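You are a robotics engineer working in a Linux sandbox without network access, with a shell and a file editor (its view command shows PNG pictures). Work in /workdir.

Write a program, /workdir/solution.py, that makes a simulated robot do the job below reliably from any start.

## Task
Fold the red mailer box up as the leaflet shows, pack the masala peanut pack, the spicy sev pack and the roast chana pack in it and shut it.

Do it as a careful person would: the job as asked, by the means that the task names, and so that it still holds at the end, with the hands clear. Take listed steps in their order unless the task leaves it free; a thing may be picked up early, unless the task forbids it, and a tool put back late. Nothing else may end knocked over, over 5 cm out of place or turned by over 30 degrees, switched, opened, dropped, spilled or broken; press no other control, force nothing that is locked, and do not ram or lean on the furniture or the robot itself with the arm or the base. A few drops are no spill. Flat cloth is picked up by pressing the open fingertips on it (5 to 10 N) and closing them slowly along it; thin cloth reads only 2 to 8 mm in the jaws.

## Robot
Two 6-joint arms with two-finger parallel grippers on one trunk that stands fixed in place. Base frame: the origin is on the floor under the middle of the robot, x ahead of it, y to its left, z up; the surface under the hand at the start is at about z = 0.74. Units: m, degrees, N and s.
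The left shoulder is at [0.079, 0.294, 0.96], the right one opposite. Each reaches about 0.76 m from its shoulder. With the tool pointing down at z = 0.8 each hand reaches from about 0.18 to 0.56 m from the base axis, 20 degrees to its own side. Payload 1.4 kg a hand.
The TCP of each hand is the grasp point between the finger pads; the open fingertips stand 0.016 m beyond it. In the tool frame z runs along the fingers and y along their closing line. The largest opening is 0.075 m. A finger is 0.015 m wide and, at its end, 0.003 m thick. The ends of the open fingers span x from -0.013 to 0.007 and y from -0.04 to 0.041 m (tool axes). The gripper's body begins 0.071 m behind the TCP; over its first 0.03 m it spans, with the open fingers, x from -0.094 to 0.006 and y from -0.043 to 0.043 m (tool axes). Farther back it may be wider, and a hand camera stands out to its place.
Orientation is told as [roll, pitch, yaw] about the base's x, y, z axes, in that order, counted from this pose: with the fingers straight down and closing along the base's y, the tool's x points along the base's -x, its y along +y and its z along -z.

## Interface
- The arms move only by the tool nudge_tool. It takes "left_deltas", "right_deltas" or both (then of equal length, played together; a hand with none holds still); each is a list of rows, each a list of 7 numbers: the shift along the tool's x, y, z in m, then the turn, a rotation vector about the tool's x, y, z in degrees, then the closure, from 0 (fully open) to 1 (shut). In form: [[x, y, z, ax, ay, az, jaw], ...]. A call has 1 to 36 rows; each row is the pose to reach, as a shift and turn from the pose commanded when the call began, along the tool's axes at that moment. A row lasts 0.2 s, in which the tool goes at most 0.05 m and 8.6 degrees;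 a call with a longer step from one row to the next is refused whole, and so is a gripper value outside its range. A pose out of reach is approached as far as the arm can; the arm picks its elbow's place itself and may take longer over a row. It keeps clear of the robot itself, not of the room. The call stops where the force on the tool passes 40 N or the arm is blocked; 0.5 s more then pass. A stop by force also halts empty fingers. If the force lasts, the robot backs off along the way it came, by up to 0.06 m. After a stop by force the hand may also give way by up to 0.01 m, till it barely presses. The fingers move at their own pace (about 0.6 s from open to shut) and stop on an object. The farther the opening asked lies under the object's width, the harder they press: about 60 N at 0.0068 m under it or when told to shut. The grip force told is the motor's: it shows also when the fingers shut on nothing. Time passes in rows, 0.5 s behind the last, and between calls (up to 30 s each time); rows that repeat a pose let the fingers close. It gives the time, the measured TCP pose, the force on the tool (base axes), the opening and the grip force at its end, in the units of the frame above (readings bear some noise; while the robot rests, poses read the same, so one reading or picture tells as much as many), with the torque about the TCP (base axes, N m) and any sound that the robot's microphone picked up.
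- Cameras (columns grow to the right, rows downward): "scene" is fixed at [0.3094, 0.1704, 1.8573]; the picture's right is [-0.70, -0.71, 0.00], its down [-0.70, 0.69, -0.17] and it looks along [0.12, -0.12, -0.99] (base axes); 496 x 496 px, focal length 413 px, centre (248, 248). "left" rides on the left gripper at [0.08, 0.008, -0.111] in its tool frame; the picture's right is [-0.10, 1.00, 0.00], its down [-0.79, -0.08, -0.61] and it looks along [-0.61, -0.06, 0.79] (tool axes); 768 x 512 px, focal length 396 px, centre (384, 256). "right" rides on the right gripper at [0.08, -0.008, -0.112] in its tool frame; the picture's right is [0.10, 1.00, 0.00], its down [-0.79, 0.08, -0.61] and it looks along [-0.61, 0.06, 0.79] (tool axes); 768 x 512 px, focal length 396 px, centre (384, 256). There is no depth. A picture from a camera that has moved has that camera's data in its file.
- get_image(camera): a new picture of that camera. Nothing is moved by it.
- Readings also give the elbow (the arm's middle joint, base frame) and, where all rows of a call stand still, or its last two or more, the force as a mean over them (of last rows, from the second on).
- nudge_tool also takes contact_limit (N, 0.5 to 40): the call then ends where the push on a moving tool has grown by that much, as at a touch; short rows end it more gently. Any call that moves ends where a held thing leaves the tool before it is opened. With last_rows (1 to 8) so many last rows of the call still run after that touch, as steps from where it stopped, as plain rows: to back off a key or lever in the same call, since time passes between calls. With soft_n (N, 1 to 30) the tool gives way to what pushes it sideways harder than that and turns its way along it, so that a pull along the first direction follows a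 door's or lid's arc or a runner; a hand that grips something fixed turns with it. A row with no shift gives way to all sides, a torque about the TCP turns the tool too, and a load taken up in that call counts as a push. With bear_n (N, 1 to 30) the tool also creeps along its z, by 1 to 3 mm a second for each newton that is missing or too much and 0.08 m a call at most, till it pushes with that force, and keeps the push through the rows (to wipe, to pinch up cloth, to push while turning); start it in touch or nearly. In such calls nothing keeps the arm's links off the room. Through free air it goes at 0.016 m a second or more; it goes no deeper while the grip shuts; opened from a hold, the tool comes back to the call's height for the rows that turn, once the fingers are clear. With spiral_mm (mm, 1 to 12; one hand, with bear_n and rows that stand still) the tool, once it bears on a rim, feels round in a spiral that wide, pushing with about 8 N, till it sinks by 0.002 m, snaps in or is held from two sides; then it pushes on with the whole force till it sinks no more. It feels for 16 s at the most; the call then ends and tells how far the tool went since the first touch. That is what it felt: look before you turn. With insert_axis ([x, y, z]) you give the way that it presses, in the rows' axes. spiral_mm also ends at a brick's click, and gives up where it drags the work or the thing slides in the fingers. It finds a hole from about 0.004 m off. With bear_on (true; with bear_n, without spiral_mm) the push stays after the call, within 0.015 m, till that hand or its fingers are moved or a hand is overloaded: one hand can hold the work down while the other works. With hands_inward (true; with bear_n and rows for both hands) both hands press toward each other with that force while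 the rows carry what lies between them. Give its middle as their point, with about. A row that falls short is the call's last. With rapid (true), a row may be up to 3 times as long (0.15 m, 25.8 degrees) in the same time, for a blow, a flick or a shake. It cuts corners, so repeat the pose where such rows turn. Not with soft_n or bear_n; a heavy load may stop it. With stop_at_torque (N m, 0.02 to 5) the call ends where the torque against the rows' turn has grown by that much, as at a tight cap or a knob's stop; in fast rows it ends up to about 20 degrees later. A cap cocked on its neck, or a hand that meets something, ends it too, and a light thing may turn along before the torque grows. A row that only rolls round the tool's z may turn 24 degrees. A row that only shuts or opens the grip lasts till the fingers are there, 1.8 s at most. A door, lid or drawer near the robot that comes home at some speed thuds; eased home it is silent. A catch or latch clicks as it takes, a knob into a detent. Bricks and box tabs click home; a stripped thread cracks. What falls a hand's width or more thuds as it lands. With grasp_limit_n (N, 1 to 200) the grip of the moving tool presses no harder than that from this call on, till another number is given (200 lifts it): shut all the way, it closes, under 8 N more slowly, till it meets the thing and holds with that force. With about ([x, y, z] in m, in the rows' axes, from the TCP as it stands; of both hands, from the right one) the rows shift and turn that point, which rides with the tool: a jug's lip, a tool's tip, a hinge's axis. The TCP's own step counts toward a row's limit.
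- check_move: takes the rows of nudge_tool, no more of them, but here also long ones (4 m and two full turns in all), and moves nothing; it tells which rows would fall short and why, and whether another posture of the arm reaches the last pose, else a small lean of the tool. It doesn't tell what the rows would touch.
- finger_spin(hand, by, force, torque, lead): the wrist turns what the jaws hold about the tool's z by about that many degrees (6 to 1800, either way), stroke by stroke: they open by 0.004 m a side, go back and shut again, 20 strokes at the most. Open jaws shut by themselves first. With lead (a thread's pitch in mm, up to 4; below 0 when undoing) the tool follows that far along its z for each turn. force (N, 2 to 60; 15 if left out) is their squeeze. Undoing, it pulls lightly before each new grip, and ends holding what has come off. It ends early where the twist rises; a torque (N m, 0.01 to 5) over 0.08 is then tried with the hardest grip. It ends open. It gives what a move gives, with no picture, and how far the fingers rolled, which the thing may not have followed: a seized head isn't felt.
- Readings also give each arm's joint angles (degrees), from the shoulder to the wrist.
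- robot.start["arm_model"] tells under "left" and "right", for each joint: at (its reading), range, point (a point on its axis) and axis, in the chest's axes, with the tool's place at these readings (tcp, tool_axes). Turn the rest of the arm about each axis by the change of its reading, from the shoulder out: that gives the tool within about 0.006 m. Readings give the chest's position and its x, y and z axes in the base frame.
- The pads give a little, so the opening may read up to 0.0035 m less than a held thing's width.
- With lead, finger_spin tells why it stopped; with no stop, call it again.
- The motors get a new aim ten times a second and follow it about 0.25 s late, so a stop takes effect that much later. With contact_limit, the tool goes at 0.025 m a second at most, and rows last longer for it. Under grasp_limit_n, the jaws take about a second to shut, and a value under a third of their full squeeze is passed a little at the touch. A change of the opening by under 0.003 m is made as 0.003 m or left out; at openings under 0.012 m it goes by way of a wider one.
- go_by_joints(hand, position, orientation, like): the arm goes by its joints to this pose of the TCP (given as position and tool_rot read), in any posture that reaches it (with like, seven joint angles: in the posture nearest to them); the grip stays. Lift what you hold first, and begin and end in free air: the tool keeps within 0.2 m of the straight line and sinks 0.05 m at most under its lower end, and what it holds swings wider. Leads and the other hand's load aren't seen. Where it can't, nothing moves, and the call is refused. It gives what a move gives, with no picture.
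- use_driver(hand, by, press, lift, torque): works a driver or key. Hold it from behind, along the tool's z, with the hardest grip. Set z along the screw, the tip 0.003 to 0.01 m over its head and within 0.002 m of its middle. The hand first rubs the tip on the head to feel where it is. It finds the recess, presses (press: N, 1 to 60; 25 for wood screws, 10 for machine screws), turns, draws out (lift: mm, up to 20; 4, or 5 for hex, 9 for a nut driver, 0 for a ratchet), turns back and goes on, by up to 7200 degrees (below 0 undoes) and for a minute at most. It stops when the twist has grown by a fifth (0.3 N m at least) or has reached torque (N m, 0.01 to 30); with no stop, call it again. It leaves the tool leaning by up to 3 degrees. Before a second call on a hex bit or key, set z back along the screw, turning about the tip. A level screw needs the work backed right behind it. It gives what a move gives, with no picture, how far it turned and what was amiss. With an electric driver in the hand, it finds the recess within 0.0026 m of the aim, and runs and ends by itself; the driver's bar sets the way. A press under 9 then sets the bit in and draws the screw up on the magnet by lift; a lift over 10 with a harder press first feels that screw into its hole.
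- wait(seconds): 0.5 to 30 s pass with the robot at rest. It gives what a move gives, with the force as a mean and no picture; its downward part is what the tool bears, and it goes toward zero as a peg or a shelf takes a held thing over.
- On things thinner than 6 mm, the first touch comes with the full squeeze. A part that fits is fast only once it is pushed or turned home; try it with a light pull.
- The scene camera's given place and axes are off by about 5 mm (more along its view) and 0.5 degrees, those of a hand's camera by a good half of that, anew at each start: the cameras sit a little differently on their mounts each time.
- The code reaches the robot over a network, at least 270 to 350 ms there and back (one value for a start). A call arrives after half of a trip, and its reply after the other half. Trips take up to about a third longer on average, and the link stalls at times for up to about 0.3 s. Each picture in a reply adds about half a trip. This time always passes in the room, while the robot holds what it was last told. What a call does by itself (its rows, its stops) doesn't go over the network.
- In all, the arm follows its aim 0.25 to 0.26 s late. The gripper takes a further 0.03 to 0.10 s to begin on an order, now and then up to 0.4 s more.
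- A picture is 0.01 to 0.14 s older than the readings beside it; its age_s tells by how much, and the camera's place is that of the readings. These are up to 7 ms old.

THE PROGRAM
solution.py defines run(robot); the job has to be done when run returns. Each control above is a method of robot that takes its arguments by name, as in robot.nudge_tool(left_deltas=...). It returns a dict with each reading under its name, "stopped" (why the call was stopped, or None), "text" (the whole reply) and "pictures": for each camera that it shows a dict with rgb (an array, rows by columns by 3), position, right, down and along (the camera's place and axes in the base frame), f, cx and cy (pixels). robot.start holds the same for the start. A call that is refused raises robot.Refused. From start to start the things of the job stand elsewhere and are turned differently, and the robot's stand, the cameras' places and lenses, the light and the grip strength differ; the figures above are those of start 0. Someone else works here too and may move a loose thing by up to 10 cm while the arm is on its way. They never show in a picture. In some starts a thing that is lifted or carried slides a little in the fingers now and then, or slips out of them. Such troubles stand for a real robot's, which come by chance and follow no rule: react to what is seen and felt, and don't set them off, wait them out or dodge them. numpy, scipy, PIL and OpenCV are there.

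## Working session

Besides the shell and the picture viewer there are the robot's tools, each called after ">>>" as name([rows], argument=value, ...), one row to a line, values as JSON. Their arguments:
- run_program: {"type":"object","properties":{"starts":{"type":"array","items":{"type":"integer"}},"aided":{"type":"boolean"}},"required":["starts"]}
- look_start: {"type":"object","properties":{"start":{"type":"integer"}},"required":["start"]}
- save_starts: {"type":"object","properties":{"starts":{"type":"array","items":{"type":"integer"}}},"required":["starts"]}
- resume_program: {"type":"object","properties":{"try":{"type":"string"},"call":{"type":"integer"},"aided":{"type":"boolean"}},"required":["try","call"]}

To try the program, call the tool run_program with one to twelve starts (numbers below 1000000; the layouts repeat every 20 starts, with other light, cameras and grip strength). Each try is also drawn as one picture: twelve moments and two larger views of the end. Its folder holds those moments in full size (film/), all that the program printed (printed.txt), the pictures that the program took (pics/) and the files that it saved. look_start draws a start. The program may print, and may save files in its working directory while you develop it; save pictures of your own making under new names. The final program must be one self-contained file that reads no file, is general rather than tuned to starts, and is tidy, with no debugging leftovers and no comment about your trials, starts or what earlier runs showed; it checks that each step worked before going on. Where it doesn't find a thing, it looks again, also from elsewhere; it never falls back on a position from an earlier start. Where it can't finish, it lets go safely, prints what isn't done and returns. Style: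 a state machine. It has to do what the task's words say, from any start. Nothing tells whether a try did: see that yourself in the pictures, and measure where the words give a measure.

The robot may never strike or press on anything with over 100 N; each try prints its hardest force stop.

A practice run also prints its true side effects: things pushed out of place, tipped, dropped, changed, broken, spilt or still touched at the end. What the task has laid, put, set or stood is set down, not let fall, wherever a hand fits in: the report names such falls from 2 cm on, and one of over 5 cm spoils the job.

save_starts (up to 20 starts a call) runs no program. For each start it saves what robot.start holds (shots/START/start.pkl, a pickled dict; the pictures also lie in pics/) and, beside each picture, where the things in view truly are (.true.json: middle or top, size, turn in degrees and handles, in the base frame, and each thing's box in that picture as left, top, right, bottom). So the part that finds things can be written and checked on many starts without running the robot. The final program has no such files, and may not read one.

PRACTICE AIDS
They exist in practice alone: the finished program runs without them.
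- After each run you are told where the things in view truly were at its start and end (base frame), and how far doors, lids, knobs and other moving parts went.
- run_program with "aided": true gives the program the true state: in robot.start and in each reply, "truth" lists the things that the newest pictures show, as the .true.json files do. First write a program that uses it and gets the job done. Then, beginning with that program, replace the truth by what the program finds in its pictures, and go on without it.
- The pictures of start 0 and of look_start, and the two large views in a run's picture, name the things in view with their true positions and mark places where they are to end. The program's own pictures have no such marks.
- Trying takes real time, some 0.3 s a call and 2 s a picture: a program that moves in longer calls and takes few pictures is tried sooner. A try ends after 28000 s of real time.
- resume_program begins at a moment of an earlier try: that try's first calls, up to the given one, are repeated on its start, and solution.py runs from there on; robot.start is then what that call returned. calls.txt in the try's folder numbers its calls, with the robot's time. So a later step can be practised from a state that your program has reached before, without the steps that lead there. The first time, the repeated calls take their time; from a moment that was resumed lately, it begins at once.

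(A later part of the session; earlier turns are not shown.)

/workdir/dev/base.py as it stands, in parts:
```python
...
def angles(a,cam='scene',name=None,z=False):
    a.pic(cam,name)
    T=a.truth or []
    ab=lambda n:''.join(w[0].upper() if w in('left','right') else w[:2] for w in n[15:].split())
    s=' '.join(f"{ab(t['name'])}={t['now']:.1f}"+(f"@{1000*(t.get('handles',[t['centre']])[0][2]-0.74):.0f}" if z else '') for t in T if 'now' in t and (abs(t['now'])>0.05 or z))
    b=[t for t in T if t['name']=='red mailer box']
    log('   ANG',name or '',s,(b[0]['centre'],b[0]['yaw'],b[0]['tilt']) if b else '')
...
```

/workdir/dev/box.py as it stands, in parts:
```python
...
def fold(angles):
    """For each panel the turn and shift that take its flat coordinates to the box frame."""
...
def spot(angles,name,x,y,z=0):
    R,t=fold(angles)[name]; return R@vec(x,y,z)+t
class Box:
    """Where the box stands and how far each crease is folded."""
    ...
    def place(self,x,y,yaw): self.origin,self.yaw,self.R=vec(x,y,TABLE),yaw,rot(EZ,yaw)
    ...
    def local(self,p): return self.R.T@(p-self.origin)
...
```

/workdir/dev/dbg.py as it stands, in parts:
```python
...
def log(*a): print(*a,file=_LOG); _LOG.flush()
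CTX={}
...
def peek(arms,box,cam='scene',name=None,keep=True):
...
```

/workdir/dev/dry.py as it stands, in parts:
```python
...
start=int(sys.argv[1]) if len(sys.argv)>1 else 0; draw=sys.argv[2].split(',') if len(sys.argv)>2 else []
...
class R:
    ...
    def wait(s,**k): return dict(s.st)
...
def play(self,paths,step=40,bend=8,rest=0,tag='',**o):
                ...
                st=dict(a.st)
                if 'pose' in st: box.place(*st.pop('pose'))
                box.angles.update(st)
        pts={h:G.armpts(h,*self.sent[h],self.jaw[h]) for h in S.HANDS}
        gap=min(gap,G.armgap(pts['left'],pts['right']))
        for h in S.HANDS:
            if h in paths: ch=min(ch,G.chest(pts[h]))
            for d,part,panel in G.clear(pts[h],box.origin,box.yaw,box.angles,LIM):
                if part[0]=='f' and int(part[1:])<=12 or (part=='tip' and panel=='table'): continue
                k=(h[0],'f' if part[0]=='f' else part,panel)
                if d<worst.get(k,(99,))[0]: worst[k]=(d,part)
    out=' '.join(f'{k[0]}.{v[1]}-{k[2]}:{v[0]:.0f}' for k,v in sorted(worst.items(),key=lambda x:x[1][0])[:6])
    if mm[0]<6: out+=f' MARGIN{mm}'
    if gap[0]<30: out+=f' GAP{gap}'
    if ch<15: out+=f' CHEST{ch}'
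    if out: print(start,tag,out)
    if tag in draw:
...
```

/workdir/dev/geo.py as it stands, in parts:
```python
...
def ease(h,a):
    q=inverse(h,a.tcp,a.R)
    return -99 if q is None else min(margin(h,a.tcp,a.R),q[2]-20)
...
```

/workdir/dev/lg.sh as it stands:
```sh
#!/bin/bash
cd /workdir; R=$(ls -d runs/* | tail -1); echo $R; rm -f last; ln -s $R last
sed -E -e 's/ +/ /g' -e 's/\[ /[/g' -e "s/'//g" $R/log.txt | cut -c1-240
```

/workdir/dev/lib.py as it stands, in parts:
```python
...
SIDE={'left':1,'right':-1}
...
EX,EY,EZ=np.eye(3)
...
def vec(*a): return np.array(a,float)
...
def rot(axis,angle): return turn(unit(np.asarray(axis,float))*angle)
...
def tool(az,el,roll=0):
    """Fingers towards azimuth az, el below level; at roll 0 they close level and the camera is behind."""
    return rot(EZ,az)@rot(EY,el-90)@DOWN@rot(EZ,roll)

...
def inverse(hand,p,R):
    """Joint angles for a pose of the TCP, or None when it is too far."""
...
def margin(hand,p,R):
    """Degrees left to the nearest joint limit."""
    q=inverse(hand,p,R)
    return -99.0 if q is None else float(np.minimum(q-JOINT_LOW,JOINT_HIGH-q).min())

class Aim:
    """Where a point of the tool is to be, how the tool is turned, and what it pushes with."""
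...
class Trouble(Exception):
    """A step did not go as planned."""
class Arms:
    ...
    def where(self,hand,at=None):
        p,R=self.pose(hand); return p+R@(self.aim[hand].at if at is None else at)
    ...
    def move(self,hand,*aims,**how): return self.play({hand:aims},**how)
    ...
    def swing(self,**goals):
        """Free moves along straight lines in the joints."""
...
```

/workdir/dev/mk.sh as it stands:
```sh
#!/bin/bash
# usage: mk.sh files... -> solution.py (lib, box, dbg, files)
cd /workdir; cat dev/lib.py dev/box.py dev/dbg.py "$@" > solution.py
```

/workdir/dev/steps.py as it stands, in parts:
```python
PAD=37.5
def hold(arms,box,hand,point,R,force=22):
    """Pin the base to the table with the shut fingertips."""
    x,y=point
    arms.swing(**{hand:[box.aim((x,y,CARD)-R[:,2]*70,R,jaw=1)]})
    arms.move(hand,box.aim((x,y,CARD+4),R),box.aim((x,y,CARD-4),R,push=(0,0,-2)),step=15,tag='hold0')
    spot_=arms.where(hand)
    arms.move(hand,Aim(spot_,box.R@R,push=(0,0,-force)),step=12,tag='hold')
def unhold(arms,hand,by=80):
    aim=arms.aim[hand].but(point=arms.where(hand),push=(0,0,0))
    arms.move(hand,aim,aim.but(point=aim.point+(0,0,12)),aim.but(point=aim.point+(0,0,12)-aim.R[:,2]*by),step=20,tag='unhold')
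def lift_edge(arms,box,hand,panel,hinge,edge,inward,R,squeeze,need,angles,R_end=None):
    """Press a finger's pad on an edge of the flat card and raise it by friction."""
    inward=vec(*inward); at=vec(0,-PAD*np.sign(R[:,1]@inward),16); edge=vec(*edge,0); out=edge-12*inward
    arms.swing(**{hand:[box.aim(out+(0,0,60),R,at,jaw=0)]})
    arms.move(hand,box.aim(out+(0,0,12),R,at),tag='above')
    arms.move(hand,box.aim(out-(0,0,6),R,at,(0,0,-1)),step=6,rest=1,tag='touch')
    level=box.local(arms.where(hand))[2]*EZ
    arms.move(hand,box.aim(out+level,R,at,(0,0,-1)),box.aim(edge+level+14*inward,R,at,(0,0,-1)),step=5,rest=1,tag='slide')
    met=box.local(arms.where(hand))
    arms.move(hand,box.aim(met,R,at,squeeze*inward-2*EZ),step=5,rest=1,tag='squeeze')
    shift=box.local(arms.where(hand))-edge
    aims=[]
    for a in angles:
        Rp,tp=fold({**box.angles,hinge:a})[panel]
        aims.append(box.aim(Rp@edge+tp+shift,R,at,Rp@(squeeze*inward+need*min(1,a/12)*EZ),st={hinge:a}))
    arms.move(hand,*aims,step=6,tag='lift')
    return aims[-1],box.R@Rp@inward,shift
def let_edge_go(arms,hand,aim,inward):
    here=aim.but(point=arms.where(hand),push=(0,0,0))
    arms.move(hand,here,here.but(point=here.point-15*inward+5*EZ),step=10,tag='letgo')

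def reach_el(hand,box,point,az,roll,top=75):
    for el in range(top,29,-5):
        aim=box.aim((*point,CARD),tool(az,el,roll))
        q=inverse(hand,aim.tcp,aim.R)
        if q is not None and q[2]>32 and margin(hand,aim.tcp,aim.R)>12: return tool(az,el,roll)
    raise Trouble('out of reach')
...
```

>>> run_program(starts=[0], aided=true)

```text
start 0: the program crashed; ended at 31 s after 14 calls; force stops 1, the hardest at 40 N; side effects: gift is still touched; picture: runs/017_start0/film.png
truly, at the start (base frame, m): red mailer box middle [0.424, 0.196, 0.741], turned -102.0 degrees; masala peanut pack middle [0.352, -0.226, 0.757], turned -77.0 degrees; red mailer box inside top [0.427, 0.195, 0.743], turned -102.0 degrees; spicy sev pack middle [0.426, -0.205, 0.757], turned -74.0 degrees; roast chana pack middle [0.499, -0.184, 0.757], turned -71.0 degrees; red mailer box front wall middle [0.337, 0.214, 0.741], turned to 0.0 degrees (shut 90.0, open 0.0); red mailer box right front ear middle [0.314, 0.101, 0.741], turned to -0.0 degrees (shut 90.0, open 0.0); red mailer box right outer wall middle [0.398, 0.072, 0.741], turned to -0.0 degrees (shut 90.0, open 0.0); red mailer box left front ear middle [0.361, 0.326, 0.741], turned to -0.0 degrees (shut 90.0, open 0.0); red mailer box right wall top middle [0.391, 0.037, 0.741], turned to 0.0 degrees (shut 90.0, open 0.0); red mailer box back wall middle [0.511, 0.178, 0.741], turned to -0.0 degrees (shut 90.0, open 0.0); red mailer box left outer wall middle [0.449, 0.319, 0.741], turned to -0.0 degrees (shut 90.0, open 0.0); red mailer box right back ear middle [0.486, 0.065, 0.741], turned to 0.0 degrees (shut 90.0, open 0.0); red mailer box right inner wall middle [0.384, 0.003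, 0.741], turned to 0.0 degrees (shut 90.0, open 0.0); red mailer box left wall top middle [0.456, 0.354, 0.741], turned to 0.0 degrees (shut 90.0, open 0.0); red mailer box left back ear middle [0.533, 0.291, 0.741], turned to 0.0 degrees (shut 90.0, open 0.0)
truly, at the end (base frame, m): red mailer box middle [0.434, 0.193, 0.741], turned -106.0 degrees; masala peanut pack middle [0.352, -0.226, 0.757], turned -77.0 degrees; red mailer box inside top [0.438, 0.192, 0.743], turned -106.0 degrees; spicy sev pack middle [0.426, -0.205, 0.757], turned -74.0 degrees; roast chana pack middle [0.499, -0.184, 0.757], turned -71.0 degrees; red mailer box front wall middle [0.348, 0.217, 0.742], turned to 1.1 degrees (shut 90.0, open 0.0); red mailer box right outer wall middle [0.399, 0.072, 0.742], turned to 0.0 degrees (shut 90.0, open 0.0); red mailer box left front ear middle [0.381, 0.327, 0.742], turned to 0.0 degrees (shut 90.0, open 0.0); red mailer box right back ear middle [0.486, 0.058, 0.742], turned to 0.0 degrees (shut 90.0, open 0.0); red mailer box back wall middle [0.519, 0.168, 0.742], turned to 0.0 degrees (shut 90.0, open 0.0); red mailer box right wall top middle [0.389, 0.037, 0.742], turned to -0.0 degrees (shut 90.0, open 0.0); red mailer box left outer wall middle [0.468, 0.314, 0.742], turned to 0.0 degrees (shut 90.0, open 0.0); red mailer box right front ear middle [0.318, 0.106, 0.742], turned to 0.0 degrees (shut 90.0, open 0.0); red mailer box right inner wall middle [0.379, 0.003, 0.742], turned to -0.0 degrees (shut 90.0, open 0.0); red mailer box left wall top middle [0.478, 0.348, 0.742], turned to 0.0 degrees (shut 90.0, open 0.0); red mailer box right lid wing middle [0.574, 0.042, 0.742], turned to 0.0 degrees (shut 90.0, open 0.0)
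truly, parts that move: red mailer box front wall turns from 90 (shut) to 0 (open) degrees: 0 at the start, 0 to 1.1 on the way, 1.1 at the end; red mailer box right front ear turns from 90 (shut) to 0 (open) degrees: -0 at the start, -0 to -0 on the way, 0 at the end; red mailer box right outer wall turns from 90 (shut) to 0 (open) degrees: -0 at the start, -0 to -0 on the way, 0 at the end; red mailer box left front ear turns from 90 (shut) to 0 (open) degrees: -0 at the start, -0 to -0 on the way, 0 at the end; red mailer box right wall top turns from 90 (shut) to 0 (open) degrees: 0 at the start, 0 to 0 on the way, -0 at the end; red mailer box back wall turns from 90 (shut) to 0 (open) degrees: -0 at the start, -0 to -0 on the way, 0 at the end; red mailer box left outer wall turns from 90 (shut) to 0 (open) degrees: -0 at the start, -0 to -0 on the way, 0 at the end; red mailer box right back ear turns from 90 (shut) to 0 (open) degrees: 0 at the start, 0 to 0 on the way, 0 at the end
Traceback (most recent call last):
  File "solution.py", line 288, in run
    grip,R=front_wall(arms,box)
           ~~~~~~~~~~^^^^^^^^^^
  File "solution.py", line 269, in front_wall
    arms.move('left',box.aim(top(a0)+(-12,0,10),R,at),box.aim(top(a0)+deep+(-12,0,0),R,at),step=15,tag='behind')
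    ~~~~~~~~~^^^^^^^^^^^^^^^^^^^^^^^^^^^^^^^^^^^^^^^^^^^^^^^^^^^^^^^^^^^^^^^^^^^^^^^^^^^^^^^^^^^^^^^^^^^^^^^^^^^
  File "solution.py", line 104, in move
    def move(self,hand,*aims,**how): return self.play({hand:aims},**how)
                                            ~~~~~~~~~^^^^^^^^^^^^^^^^^^^
  File "solution.py", line 129, in play
    if reply['stopped'] or short: raise Trouble(reply['stopped'] or '; '.join(f'{k}: {reply[k]}' for k in short))
                                  ^^^^^^^^^^^^^^^^^^^^^^^^^^^^^^^^^^^^^^^^^^^^^^^^^^^^^^^^^^^^^^^^^^^^^^^^^^^^^^^
<run_path>.Trouble: stopped in row 10 (left hand): the force on the tool passed its limit at 40 N (the readings are from after the stop); the commanded pose is now the measured one
```

```bash
cd /workdir; dev/lg.sh
```

```text
runs/017_start0
t7 hold0 r at[28. -48.5 5.9] e[3. 1.5 7.2] F[0.4 2. -4.2] w0.0
t11 hold r at[27.1 -55.1 -1.2] e[-0.9 -6.5 -7.1] F[-0.5 -0.2 -17.2] w0.0
t14 above l at[-133.3 39.3 13.5] e[0.3 -0.7 1.5] F[0.1 0.5 -1.5] w75.0
t16 touch l at[-133.3 39.7 1.2] e[0.3 -0.3 7.2] F[1.5 1.9 -10.4] w75.0
t19 slide l at[-129. 40.2 0.9] e[-21.4 0.2 -0.3] F[2.2 0.8 -3.6] w75.0
t22 squeeze l at[-115. 40.2 2.7] e[14. 0. 1.8] F[5.3 -0.4 -1.4] w75.0
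t26 lift l at[-39.5 33.3 64.5] e[48.7 -7. 7.8] F[-0.3 0.1 -0. ] w75.0
 SEE f1 {front: 1.1} ([0.434, 0.193, 0.741], -16.0, 0)
t28 letgo l at[-59.6 29.3 79.6] e[1.3 -0.4 -2.1] F[-0.5 -0.1 1.6] w75.0
 SEE f2 {front: 1.1} ([0.434, 0.193, 0.741], -16.0, 0)
t31 behind l at[-124.2 39.8 2.3] e[-0.6 -0.4 20.1] F[0. 0. 0.] w75.0
 {stopped: stopped in row 10 (left hand): the force on the tool passed its limit at 40 N (the readings are from after the stop); the commanded pose is now the measured one, stops so far: 1, the hardest at 40 N, stopped in row 10 (left hand)
```

```bash
cd /workdir
python3 - <<'E'
s=open('dev/steps.py').read()
a=s.index("def lift_edge"); b=s.index("def let_edge_go")
s=s[:a]+'''def lift_edge(arms,box,hand,panel,hinge,edge,inward,R,squeeze,need,angles,jaw=0):
    """Press a finger's pad on an edge of the flat card and raise it by friction."""
    inward=vec(*inward); at=vec(4*np.sign(-R[2,0]),-PAD*(1-jaw)*np.sign(R[:,1]@inward),16); edge=vec(*edge,0); out=edge-11*inward
    arms.swing(**{hand:[box.aim(out+(0,0,60),R,at,jaw=jaw)]})
    arms.move(hand,box.aim(out+(0,0,12),R,at),tag='above')
    arms.move(hand,box.aim(out-(0,0,4),R,at,(0,0,-2)),step=6,rest=1,tag='touch')
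    met=box.local(arms.where(hand)); level=met[2]
    for k in range(5):
        last=met
        arms.move(hand,box.aim((*met[:2],min(level,met[2])),R,at,(squeeze+1)*inward-3*EZ),step=7,tag='seat')
        met=box.local(arms.where(hand))
        if k and (met-last)@inward<1.5: break
    shift=met-edge
    aims=[]
    for a in angles:
        Rp,tp=fold({**box.angles,hinge:a})[panel]
        aims.append(box.aim(Rp@edge+tp+shift,R,at,Rp@(squeeze*inward+need*min(1,a/12)*EZ),st={hinge:a}))
    arms.move(hand,*aims,step=6,tag='lift')
    return aims[-1],box.R@Rp@inward,shift
'''+s[b:]
a=s.index("def reach_el")
s=s[:a]+'''def ease(hand,aim):
    q=inverse(hand,aim.tcp,aim.R)
    return -99 if q is None else min(margin(hand,aim.tcp,aim.R),q[2]-22)
def home(hand): return Aim((310,SIDE[hand]*(360 if hand=='left' else 200),910),tool(0 if hand=='left' else 30,80),jaw=1)

def front_wall(arms,box):
    hold(arms,box,'left',(0,30),tool(0,88,0),26)
    Y=-68
    for el in range(75,39,-5):
        R=rot(EY,-9)@tool(90,el)
        if min(ease('right',box.aim((x,Y,z),R)) for x,z in((-90,0),(-5,45)))>10: break
    log('el',el)
    aim,inward,shift=lift_edge(arms,box,'right','front','front',(-121.6,Y),EX,R,6,2.7,range(0,56,5),0.2)
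    peek(arms,box,'right','f1')
    let_edge_go(arms,'right',aim,inward); box.angles['front']=38
    peek(arms,box,'right','f2')
    at=aim.at; a0=box.angles['front']; deep=vec(3,0,-20)
    if a0<20: raise Trouble('not lifted')
    top=lambda a:spot({'front':a},'front',-121.6,Y)+shift+deep if a<81 else spot({'front':a},'front',-56.4-45,Y)+shift
    arms.move('right',box.aim(top(a0)+(-14,0,30),R,at),box.aim(top(a0)+(-14,0,0),R,at),step=15,tag='behind')
    for end in (85,100,110):
        arms.move('right',*[box.aim(top(a),R,at,rot(EY,a)@EZ*(2.7 if a<81 else 3.9)*min(1,(a-a0)/15),st={'front':a}) for a in np.arange(a0,end+5,5).clip(0,end)],step=8,tag='push')
        peek(arms,box,'right',f'g{end}')
        arms.move('right',box.aim(top(end-30),R,at,st={'front':end-18}),step=12,tag='back')
        peek(arms,box,'right',f'h{end}'); a0=box.angles['front']
    arms.move('right',box.aim(top(80)+(0,0,50),R,at),tag='up')
    unhold(arms,'left')
'''
open('dev/steps.py','w').write(s)
E
cat > dev/e11.py <<'E'
def begin(robot):
    arms=Arms(robot); box=Box(424,196,-11.7); CTX['box']=box
    b=[t for t in robot.start.get('truth',[]) if t['name']=='red mailer box']
    if b and robot.start.get('mock'): box.place(b[0]['centre'][0]*1000,b[0]['centre'][1]*1000,b[0]['yaw']+90)
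    return arms,box
def run(robot):
    arms,box=begin(robot)
    arms.swing(right=[home('right')])
    front_wall(arms,box)
    arms.swing(right=[home('right')])
    robot.wait(seconds=20); peek(arms,box,'left','r1')
E
sed -i 's/int(part\[1:\])<=12/int(part[1:])<=16/' dev/dry.py
dev/mk.sh dev/steps.py dev/e11.py; python3 dev/dry.py 0; for s in 4 10 16 2; do python3 dev/dry.py $s 2>&1| grep -E 'MARGIN|CHEST|Trouble' | head -3; grep el /tmp/dry/log.txt; done
```

```text
0 swing  GAP(18, 'arm', 'wrist')
0 above  GAP(15, 'cam', 'body')
0 touch  GAP(18, 'cam', 'body')
0 seat  GAP(18, 'cam', 'body')
0 seat  GAP(18, 'cam', 'body')
0 lift  GAP(10, 'arm', 'wrist')
0 letgo  GAP(4, 'arm', 'wrist')
0 behind  GAP(15, 'cam', 'body')
0 push  GAP(3, 'arm', 'wrist')
0 back  GAP(16, 'cam', 'body')
0 push  GAP(2, 'arm', 'wrist')
0 back  GAP(9, 'arm', 'wrist')
0 push  GAP(1, 'wrist', 'wrist')
0 back  GAP(4, 'arm', 'wrist')
0 up  GAP(2, 'arm', 'wrist')
0 unhold  GAP(2, 'arm', 'wrist')
0 swing  GAP(19, 'body', 'tip')
4 push  MARGIN(-99, 'r', None)
el 40
el 70
16 swing  GAP(4, 'arm', 'wrist') CHEST1
16 above  GAP(15, 'cam', 'body') CHEST1
16 lift  GAP(16, 'cam', 'body') CHEST5
el 75
el 75
```

```bash
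cd /workdir; ls; ls dev
```

```text
dev
last
pics
runs
shots
solution.py
start0
base.py
box.py
dbg.py
dry.py
e1.py
e10.py
e11.py
e2.py
e3.py
e4.py
e5.py
e6.py
e7.py
e8.py
e9.py
geo.py
kin.py
lg.sh
lib.py
mk.sh
mont.py
ov.py
steps.py
vis.py
```

```bash
cd /workdir/dev; cat lib.py; cat box.py; cat dbg.py
```

```text
import numpy as np
from scipy.spatial.transform import Rotation

# Lengths are in mm and angles in degrees throughout; only the calls to the robot use metres.
HANDS=('left','right')
SIDE={'left':1,'right':-1}
TABLE=740.0
EX,EY,EZ=np.eye(3)
TIP=np.array([0,0,16.0])
DOWN=np.diag([-1.0,1,-1])
JOINT_LOW=np.array([-148,-88,2,-88,2,-118.0])
JOINT_HIGH=np.array([173,118,175,88,178,118.0])
JOINT_STIFFNESS=np.array([80,80,80,10,10,10.0])*1000      # N mm per radian

def vec(*a): return np.array(a,float)
def sind(a): return np.sin(np.radians(a))
def cosd(a): return np.cos(np.radians(a))
def unit(v): return v/np.linalg.norm(v)
def turn(v):
    """Rotation matrix of a rotation vector in degrees."""
    t=np.linalg.norm(v)
    if t<1e-9: return np.eye(3)
    K=np.array([[0,-v[2],v[1]],[v[2],0,-v[0]],[-v[1],v[0],0]])/t
    return np.eye(3)+sind(t)*K+(1-cosd(t))*K@K
def rot(axis,angle): return turn(unit(np.asarray(axis,float))*angle)
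def turn_of(R): return Rotation.from_matrix(R).as_rotvec(degrees=True)
def tool(az,el,roll=0):
    """Fingers towards azimuth az, el below level; at roll 0 they close level and the camera is behind."""
    return rot(EZ,az)@rot(EY,el-90)@DOWN@rot(EZ,roll)

def forward(hand,q):
    """TCP, tool axes, and a point and the axis of each joint."""
    s=SIDE[hand]; u=vec(cosd(q[0]),-s*sind(q[0]),0); n=np.cross(EZ,u)
    d=lambda a:sind(a)*u+cosd(a)*EZ
    foot=vec(60,300*s,960); shoulder=foot+20*u; elbow=shoulder+264*d(q[1])
    a=q[1]+q[2]; bend=elbow+245*d(a)+60*d(a-90)
    wrist=bend+74*d(a+q[3]); up=d(a+q[3]-90)
    z=rot(s*up,q[4]-90)@d(a+q[3]); x=rot(-s*z,q[5])@-up
    return (wrist+166*z+44*x,np.c_[x,np.cross(z,x),z],
            np.array([foot,shoulder,elbow,bend,wrist,wrist]),np.array([-s*EZ,n,n,n,s*up,-s*z]))

def inverse(hand,p,R):
    """Joint angles for a pose of the TCP, or None when it is too far."""
    s=SIDE[hand]; z=R[:,2]; W=p+R@vec(-44,0,-166)-vec(60,300*s,960)
    az=np.arctan2(W[1],W[0]); u=vec(np.cos(az),np.sin(az),0)
    pitch=np.arctan2(-z[2],z@u)
    r=W@u-20-74*np.cos(pitch); h=W[2]+74*np.sin(pitch)
    upper,fore,D=264,np.hypot(245,60),np.hypot(r,h)
    if not 30<D<upper+fore: return None
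    a1=np.arctan2(h,r)+np.arccos((upper**2+D*D-fore**2)/(2*upper*D))
    a2=np.arctan2(h-upper*np.sin(a1),r-upper*np.cos(a1))-np.arctan2(60,245)
    x0=-(np.sin(pitch)*u+np.cos(pitch)*EZ)
    return np.degrees([-s*az,np.pi/2-a1,a1-a2,pitch+a2,np.pi/2+s*np.arcsin(np.clip(z@np.cross(EZ,u),-1,1)),
                       -s*np.arctan2(np.cross(x0,R[:,0])@z,x0@R[:,0])])

def margin(hand,p,R):
    """Degrees left to the nearest joint limit."""
    q=inverse(hand,p,R)
    return -99.0 if q is None else float(np.minimum(q-JOINT_LOW,JOINT_HIGH-q).min())

class Aim:
    """Where a point of the tool is to be, how the tool is turned, and what it pushes with."""
    def __init__(self,point,R,at=TIP,push=(0,0,0),jaw=None,st=None):
        self.point,self.R,self.at,self.push,self.jaw=vec(*point),R,vec(*at),vec(*push),jaw
        self.st=st
    @property
    def tcp(self): return self.point-self.R@self.at
    def but(self,**change):
        new=Aim(self.point,self.R,self.at,self.push,self.jaw,self.st)
        for name,value in change.items(): setattr(new,name,vec(*value) if name in('point','at','push') else value)
        return new

class Trouble(Exception):
    """A step did not go as planned."""

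class Arms:
    def __init__(self,robot):
        self.robot=robot; self.reading=robot.start
        self.sent={h:self.pose(h) for h in HANDS}
        self.jaw={h:float(np.clip(1-self.width(h)/75,0,1)) for h in HANDS}
        self.aim={h:Aim(self.sent[h][0],self.sent[h][1],(0,0,0)) for h in HANDS}
    def pose(self,hand):
        R=Rotation.from_euler('xyz',self.reading[hand+'_tool_rot'],degrees=True).as_matrix()@DOWN
        return vec(*self.reading[hand+'_position'])*1000,R
    def width(self,hand): return self.reading[hand+'_grip_width']*1000
    def where(self,hand,at=None):
        p,R=self.pose(hand); return p+R@(self.aim[hand].at if at is None else at)
    def command(self,hand,aim):
        """The pose to ask for, so that the soft joints give way to the aim under its push."""
        p,R=aim.tcp,aim.R
        q=inverse(hand,p,R)
        if q is None or not aim.push.any(): return p,R
        _,_,points,axes=forward(hand,q)
        torque=np.cross(axes,aim.point-points)@aim.push
        p1,R1,_,_=forward(hand,q+np.degrees(torque/JOINT_STIFFNESS))
        return p1,R1
    def force(self,hand):
        """What the aimed point pushes with, from how far the joints give way."""
        q,qc=inverse(hand,*self.pose(hand)),inverse(hand,*self.sent[hand])
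        if q is None or qc is None: return np.zeros(3)
        _,_,points,axes=forward(hand,q); trust=vec(.25,.15,.15,1,1,1)
        J=np.cross(axes,self.where(hand)-points)
        return np.linalg.lstsq(J*trust[:,None],JOINT_STIFFNESS*np.radians(qc-q)*trust,rcond=None)[0]
    def move(self,hand,*aims,**how): return self.play({hand:aims},**how)
    def play(self,paths,step=40,bend=8,rest=0,tag='',**options):
        """Take the hands through their aims, side by side, in rows of at most step mm and bend degrees."""
        rows={}
        for hand,aims in paths.items():
            rows[hand]=[]; (p0,R0),j0=self.sent[hand],self.jaw[hand]
            for aim in aims:
                p,R=self.command(hand,aim); jaw=j0 if aim.jaw is None else aim.jaw; v=turn_of(R0.T@R)
                n=max(1,int(np.ceil(np.linalg.norm(p-p0)/step)),int(np.ceil(np.linalg.norm(v)/bend)))
                rows[hand]+=[(p0+(p-p0)*k/n,R0@turn(v*k/n),j0+(jaw-j0)*k/n) for k in range(1,n+1)]
                p0,R0,j0=p,R,jaw
            self.aim[hand]=aims[-1]
        count=max(map(len,rows.values()))+rest
        for hand in rows: rows[hand]+=rows[hand][-1:]*(count-len(rows[hand]))
        for first in range(0,count,36):
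            call=dict(options)
            for hand in rows:
                p0,R0=self.sent[hand]
                call[hand+'_deltas']=[[*map(float,R0.T@(p-p0)/1000),*map(float,turn_of(R0.T@R)),float(jaw)] for p,R,jaw in rows[hand][first:first+36]]
            self.reading=reply=self.robot.nudge_tool(**call)
            short=[key for key in reply if 'reach' in key]
            for hand in rows:
                p,R,self.jaw[hand]=rows[hand][min(first+36,count)-1]
                self.sent[hand]=self.pose(hand) if reply['stopped'] or any(key.startswith(hand) for key in short) else (p,R)
            show(self,rows,tag)
            if reply['stopped'] or short: raise Trouble(reply['stopped'] or '; '.join(f'{k}: {reply[k]}' for k in short))
        return reply
    def swing(self,**goals):
        """Free moves along straight lines in the joints."""
        paths={}
        for hand,aims in goals.items():
            q0=inverse(hand,*self.sent[hand]); paths[hand]=[]
            for aim in aims:
                q=inverse(hand,aim.tcp,aim.R)
                if q is None: raise Trouble(f'the {hand} hand cannot reach {aim.point.round()}')
                p0,R0=forward(hand,q0)[:2]
                n=int(np.ceil(max(np.linalg.norm(aim.tcp-p0)/38,np.linalg.norm(turn_of(R0.T@aim.R))/7.4,np.abs(q-q0).max()/10,1)))
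                paths[hand]+=[Aim(*forward(hand,q0+(q-q0)*k/n)[:2],at=(0,0,0),jaw=aim.jaw) for k in range(1,n)]+[aim]
                q0=q
        return self.play(paths,step=49,bend=8.5,tag='swing')
# ---------------------------------------------------------------- the box (mm; X to the lid, Y to the left)
CARD=2.7
def _both(half): return half+[(x,-y) for x,y in half[::-1]]
def _panels():
    notch=[(-121.6+10*np.sin(t),10*np.cos(t)) for t in np.linspace(0,1.3,4)]
    corner=[(264+25*np.sin(t),52+25*np.cos(t)) for t in np.linspace(0,np.pi/2,5)]
    P={'base':(None,None,_both([(-56.4,93.2),(56.4,93.2)])),
       'front':('base',(0,-56.4),_both([(-56.4,89.8),(-121.6,89.8)]+notch)),
       'back':('base',(0,56.4),_both([(56.4,89.8),(121.7,89.8)])),
       'lid':('back',(0,121.7),_both([(121.7,81.6),(230.7,81.6)])),
       'tuck':('lid',(0,230.7),_both([(230.7,77)]+corner))}
    ear=[(60,89.8),(60,139),(63,142),(104,142),(117.3,118),(119.5,89.8)]
    wing=[(123,81.6),(127,100),(136,114),(150,126),(170,137),(203,137),(222,81.6)]
    for s,n in ((1,'L'),(-1,'R')):
        m=lambda poly,k=1:[(k*x,s*y) for x,y in poly]
        P['fear'+n]=('front',(1,s*89.8),m(ear,-1))
        P['bear'+n]=('back',(1,s*89.8),m(ear))
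        P['wing'+n]=('lid',(1,s*81.6),m(wing))
        P['outer'+n]=('base',(1,s*93.2),m([(-58.2,93.2),(-58.2,158.3),(58.2,158.3),(58.2,93.2)]))
        P['top'+n]=('outer'+n,(1,s*158.3),m([(-54,158.3),(-54,165.3),(54,165.3),(54,158.3)]))
        P['inner'+n]=('top'+n,(1,s*165.3),m([(-54,165.3),(-51,228.3),(51,228.3),(54,165.3)]))
    return P
PANELS=_panels()
def fold(angles):
    """For each panel the turn and shift that take its flat coordinates to the box frame."""
    T={'base':(np.eye(3),np.zeros(3))}
    for name,(parent,hinge,_) in PANELS.items():
        if parent:
            out=np.eye(3)[hinge[0]]*np.sign(hinge[1]); at=out*abs(hinge[1])+[0,0,CARD/2]
            R=rot(np.cross(out,[0,0,1]),angles.get(name,0)); Rp,tp=T[parent]
            T[name]=(Rp@R,tp+Rp@(at-R@at))
    return T
def spot(angles,name,x,y,z=0):
    R,t=fold(angles)[name]; return R@vec(x,y,z)+t
class Box:
    """Where the box stands and how far each crease is folded."""
    def __init__(self,x,y,yaw):
        self.angles={}; self.place(x,y,yaw)
    def place(self,x,y,yaw): self.origin,self.yaw,self.R=vec(x,y,TABLE),yaw,rot(EZ,yaw)
    def world(self,p): return self.origin+self.R@vec(*p)
    def local(self,p): return self.R.T@(p-self.origin)
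    def aim(self,point,R,at=TIP,push=(0,0,0),jaw=None,st=None):
        return Aim(self.world(point),self.R@R,at,self.R@vec(*push),jaw,st)
np.set_printoptions(precision=1,suppress=True,linewidth=200)
A=np.array
_LOG=open('log.txt','w')
def log(*a): print(*a,file=_LOG); _LOG.flush()
CTX={}
def show(s,hs,tag):
    r=s.reading; b=CTX.get('box')
    for h in hs:
        if tag=='swing': continue
        w=s.where(h); e=w-s.aim[h].point; F=s.force(h)
        if b: w=b.local(w); e=b.R.T@e; F=b.R.T@F
        log(f"t{r['time']:.0f} {tag} {h[0]} at{w} e{e} F{F} w{s.width(h):.1f}")
    ex={k:v for k,v in r.items() if not any(k==h+'_'+x for h in HANDS for x in ('position','tool_rot','wrist_force','wrist_torque','grip_width','grip_force','joint angles','elbow')) and k not in('text','time','truth','pictures','chest position','chest axes') and 'allow a turn' not in k and 'mean force' not in k and v}
    if ex: log('   ',ex)
TN={'front wall':'front','back wall':'back','lid':'lid','tuck flap':'tuck'}
for _s,_n in(('left','L'),('right','R')):
    for _a,_b in(('front ear','fear'),('back ear','bear'),('outer wall','outer'),('wall top','top'),('inner wall','inner'),('lid wing','wing')): TN[f'{_s} {_a}']=_b+_n
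def peek(arms,box,cam='scene',name=None,keep=True):
    import pickle
    r=arms.robot.get_image(camera=cam); T=r.get('truth') or []
    if name: pickle.dump({'pic':r['pictures'][cam],'truth':T,'read':{k:v for k,v in arms.reading.items() if k not in('pictures','arm_model')}},open(f'{name}_{cam}.pkl','wb'))
    ang={TN[t['name'][15:]]:t['now'] for t in T if 'now' in t}
    b=[t for t in T if t['name']=='red mailer box']
    if keep:
        box.angles.update(ang)
        if b: box.place(b[0]['centre'][0]*1000,b[0]['centre'][1]*1000,(b[0]['yaw']+270)%360-180 if abs(((b[0]['yaw']+90-box.yaw)+180)%360-180)<90 else (b[0]['yaw']+90)%360-180)
    if T: log('  SEE',name or '',{k:v for k,v in ang.items() if abs(v)>0.5},(b[0]['centre'],b[0]['yaw']+90,b[0]['tilt']) if b else '')
    return ang
```

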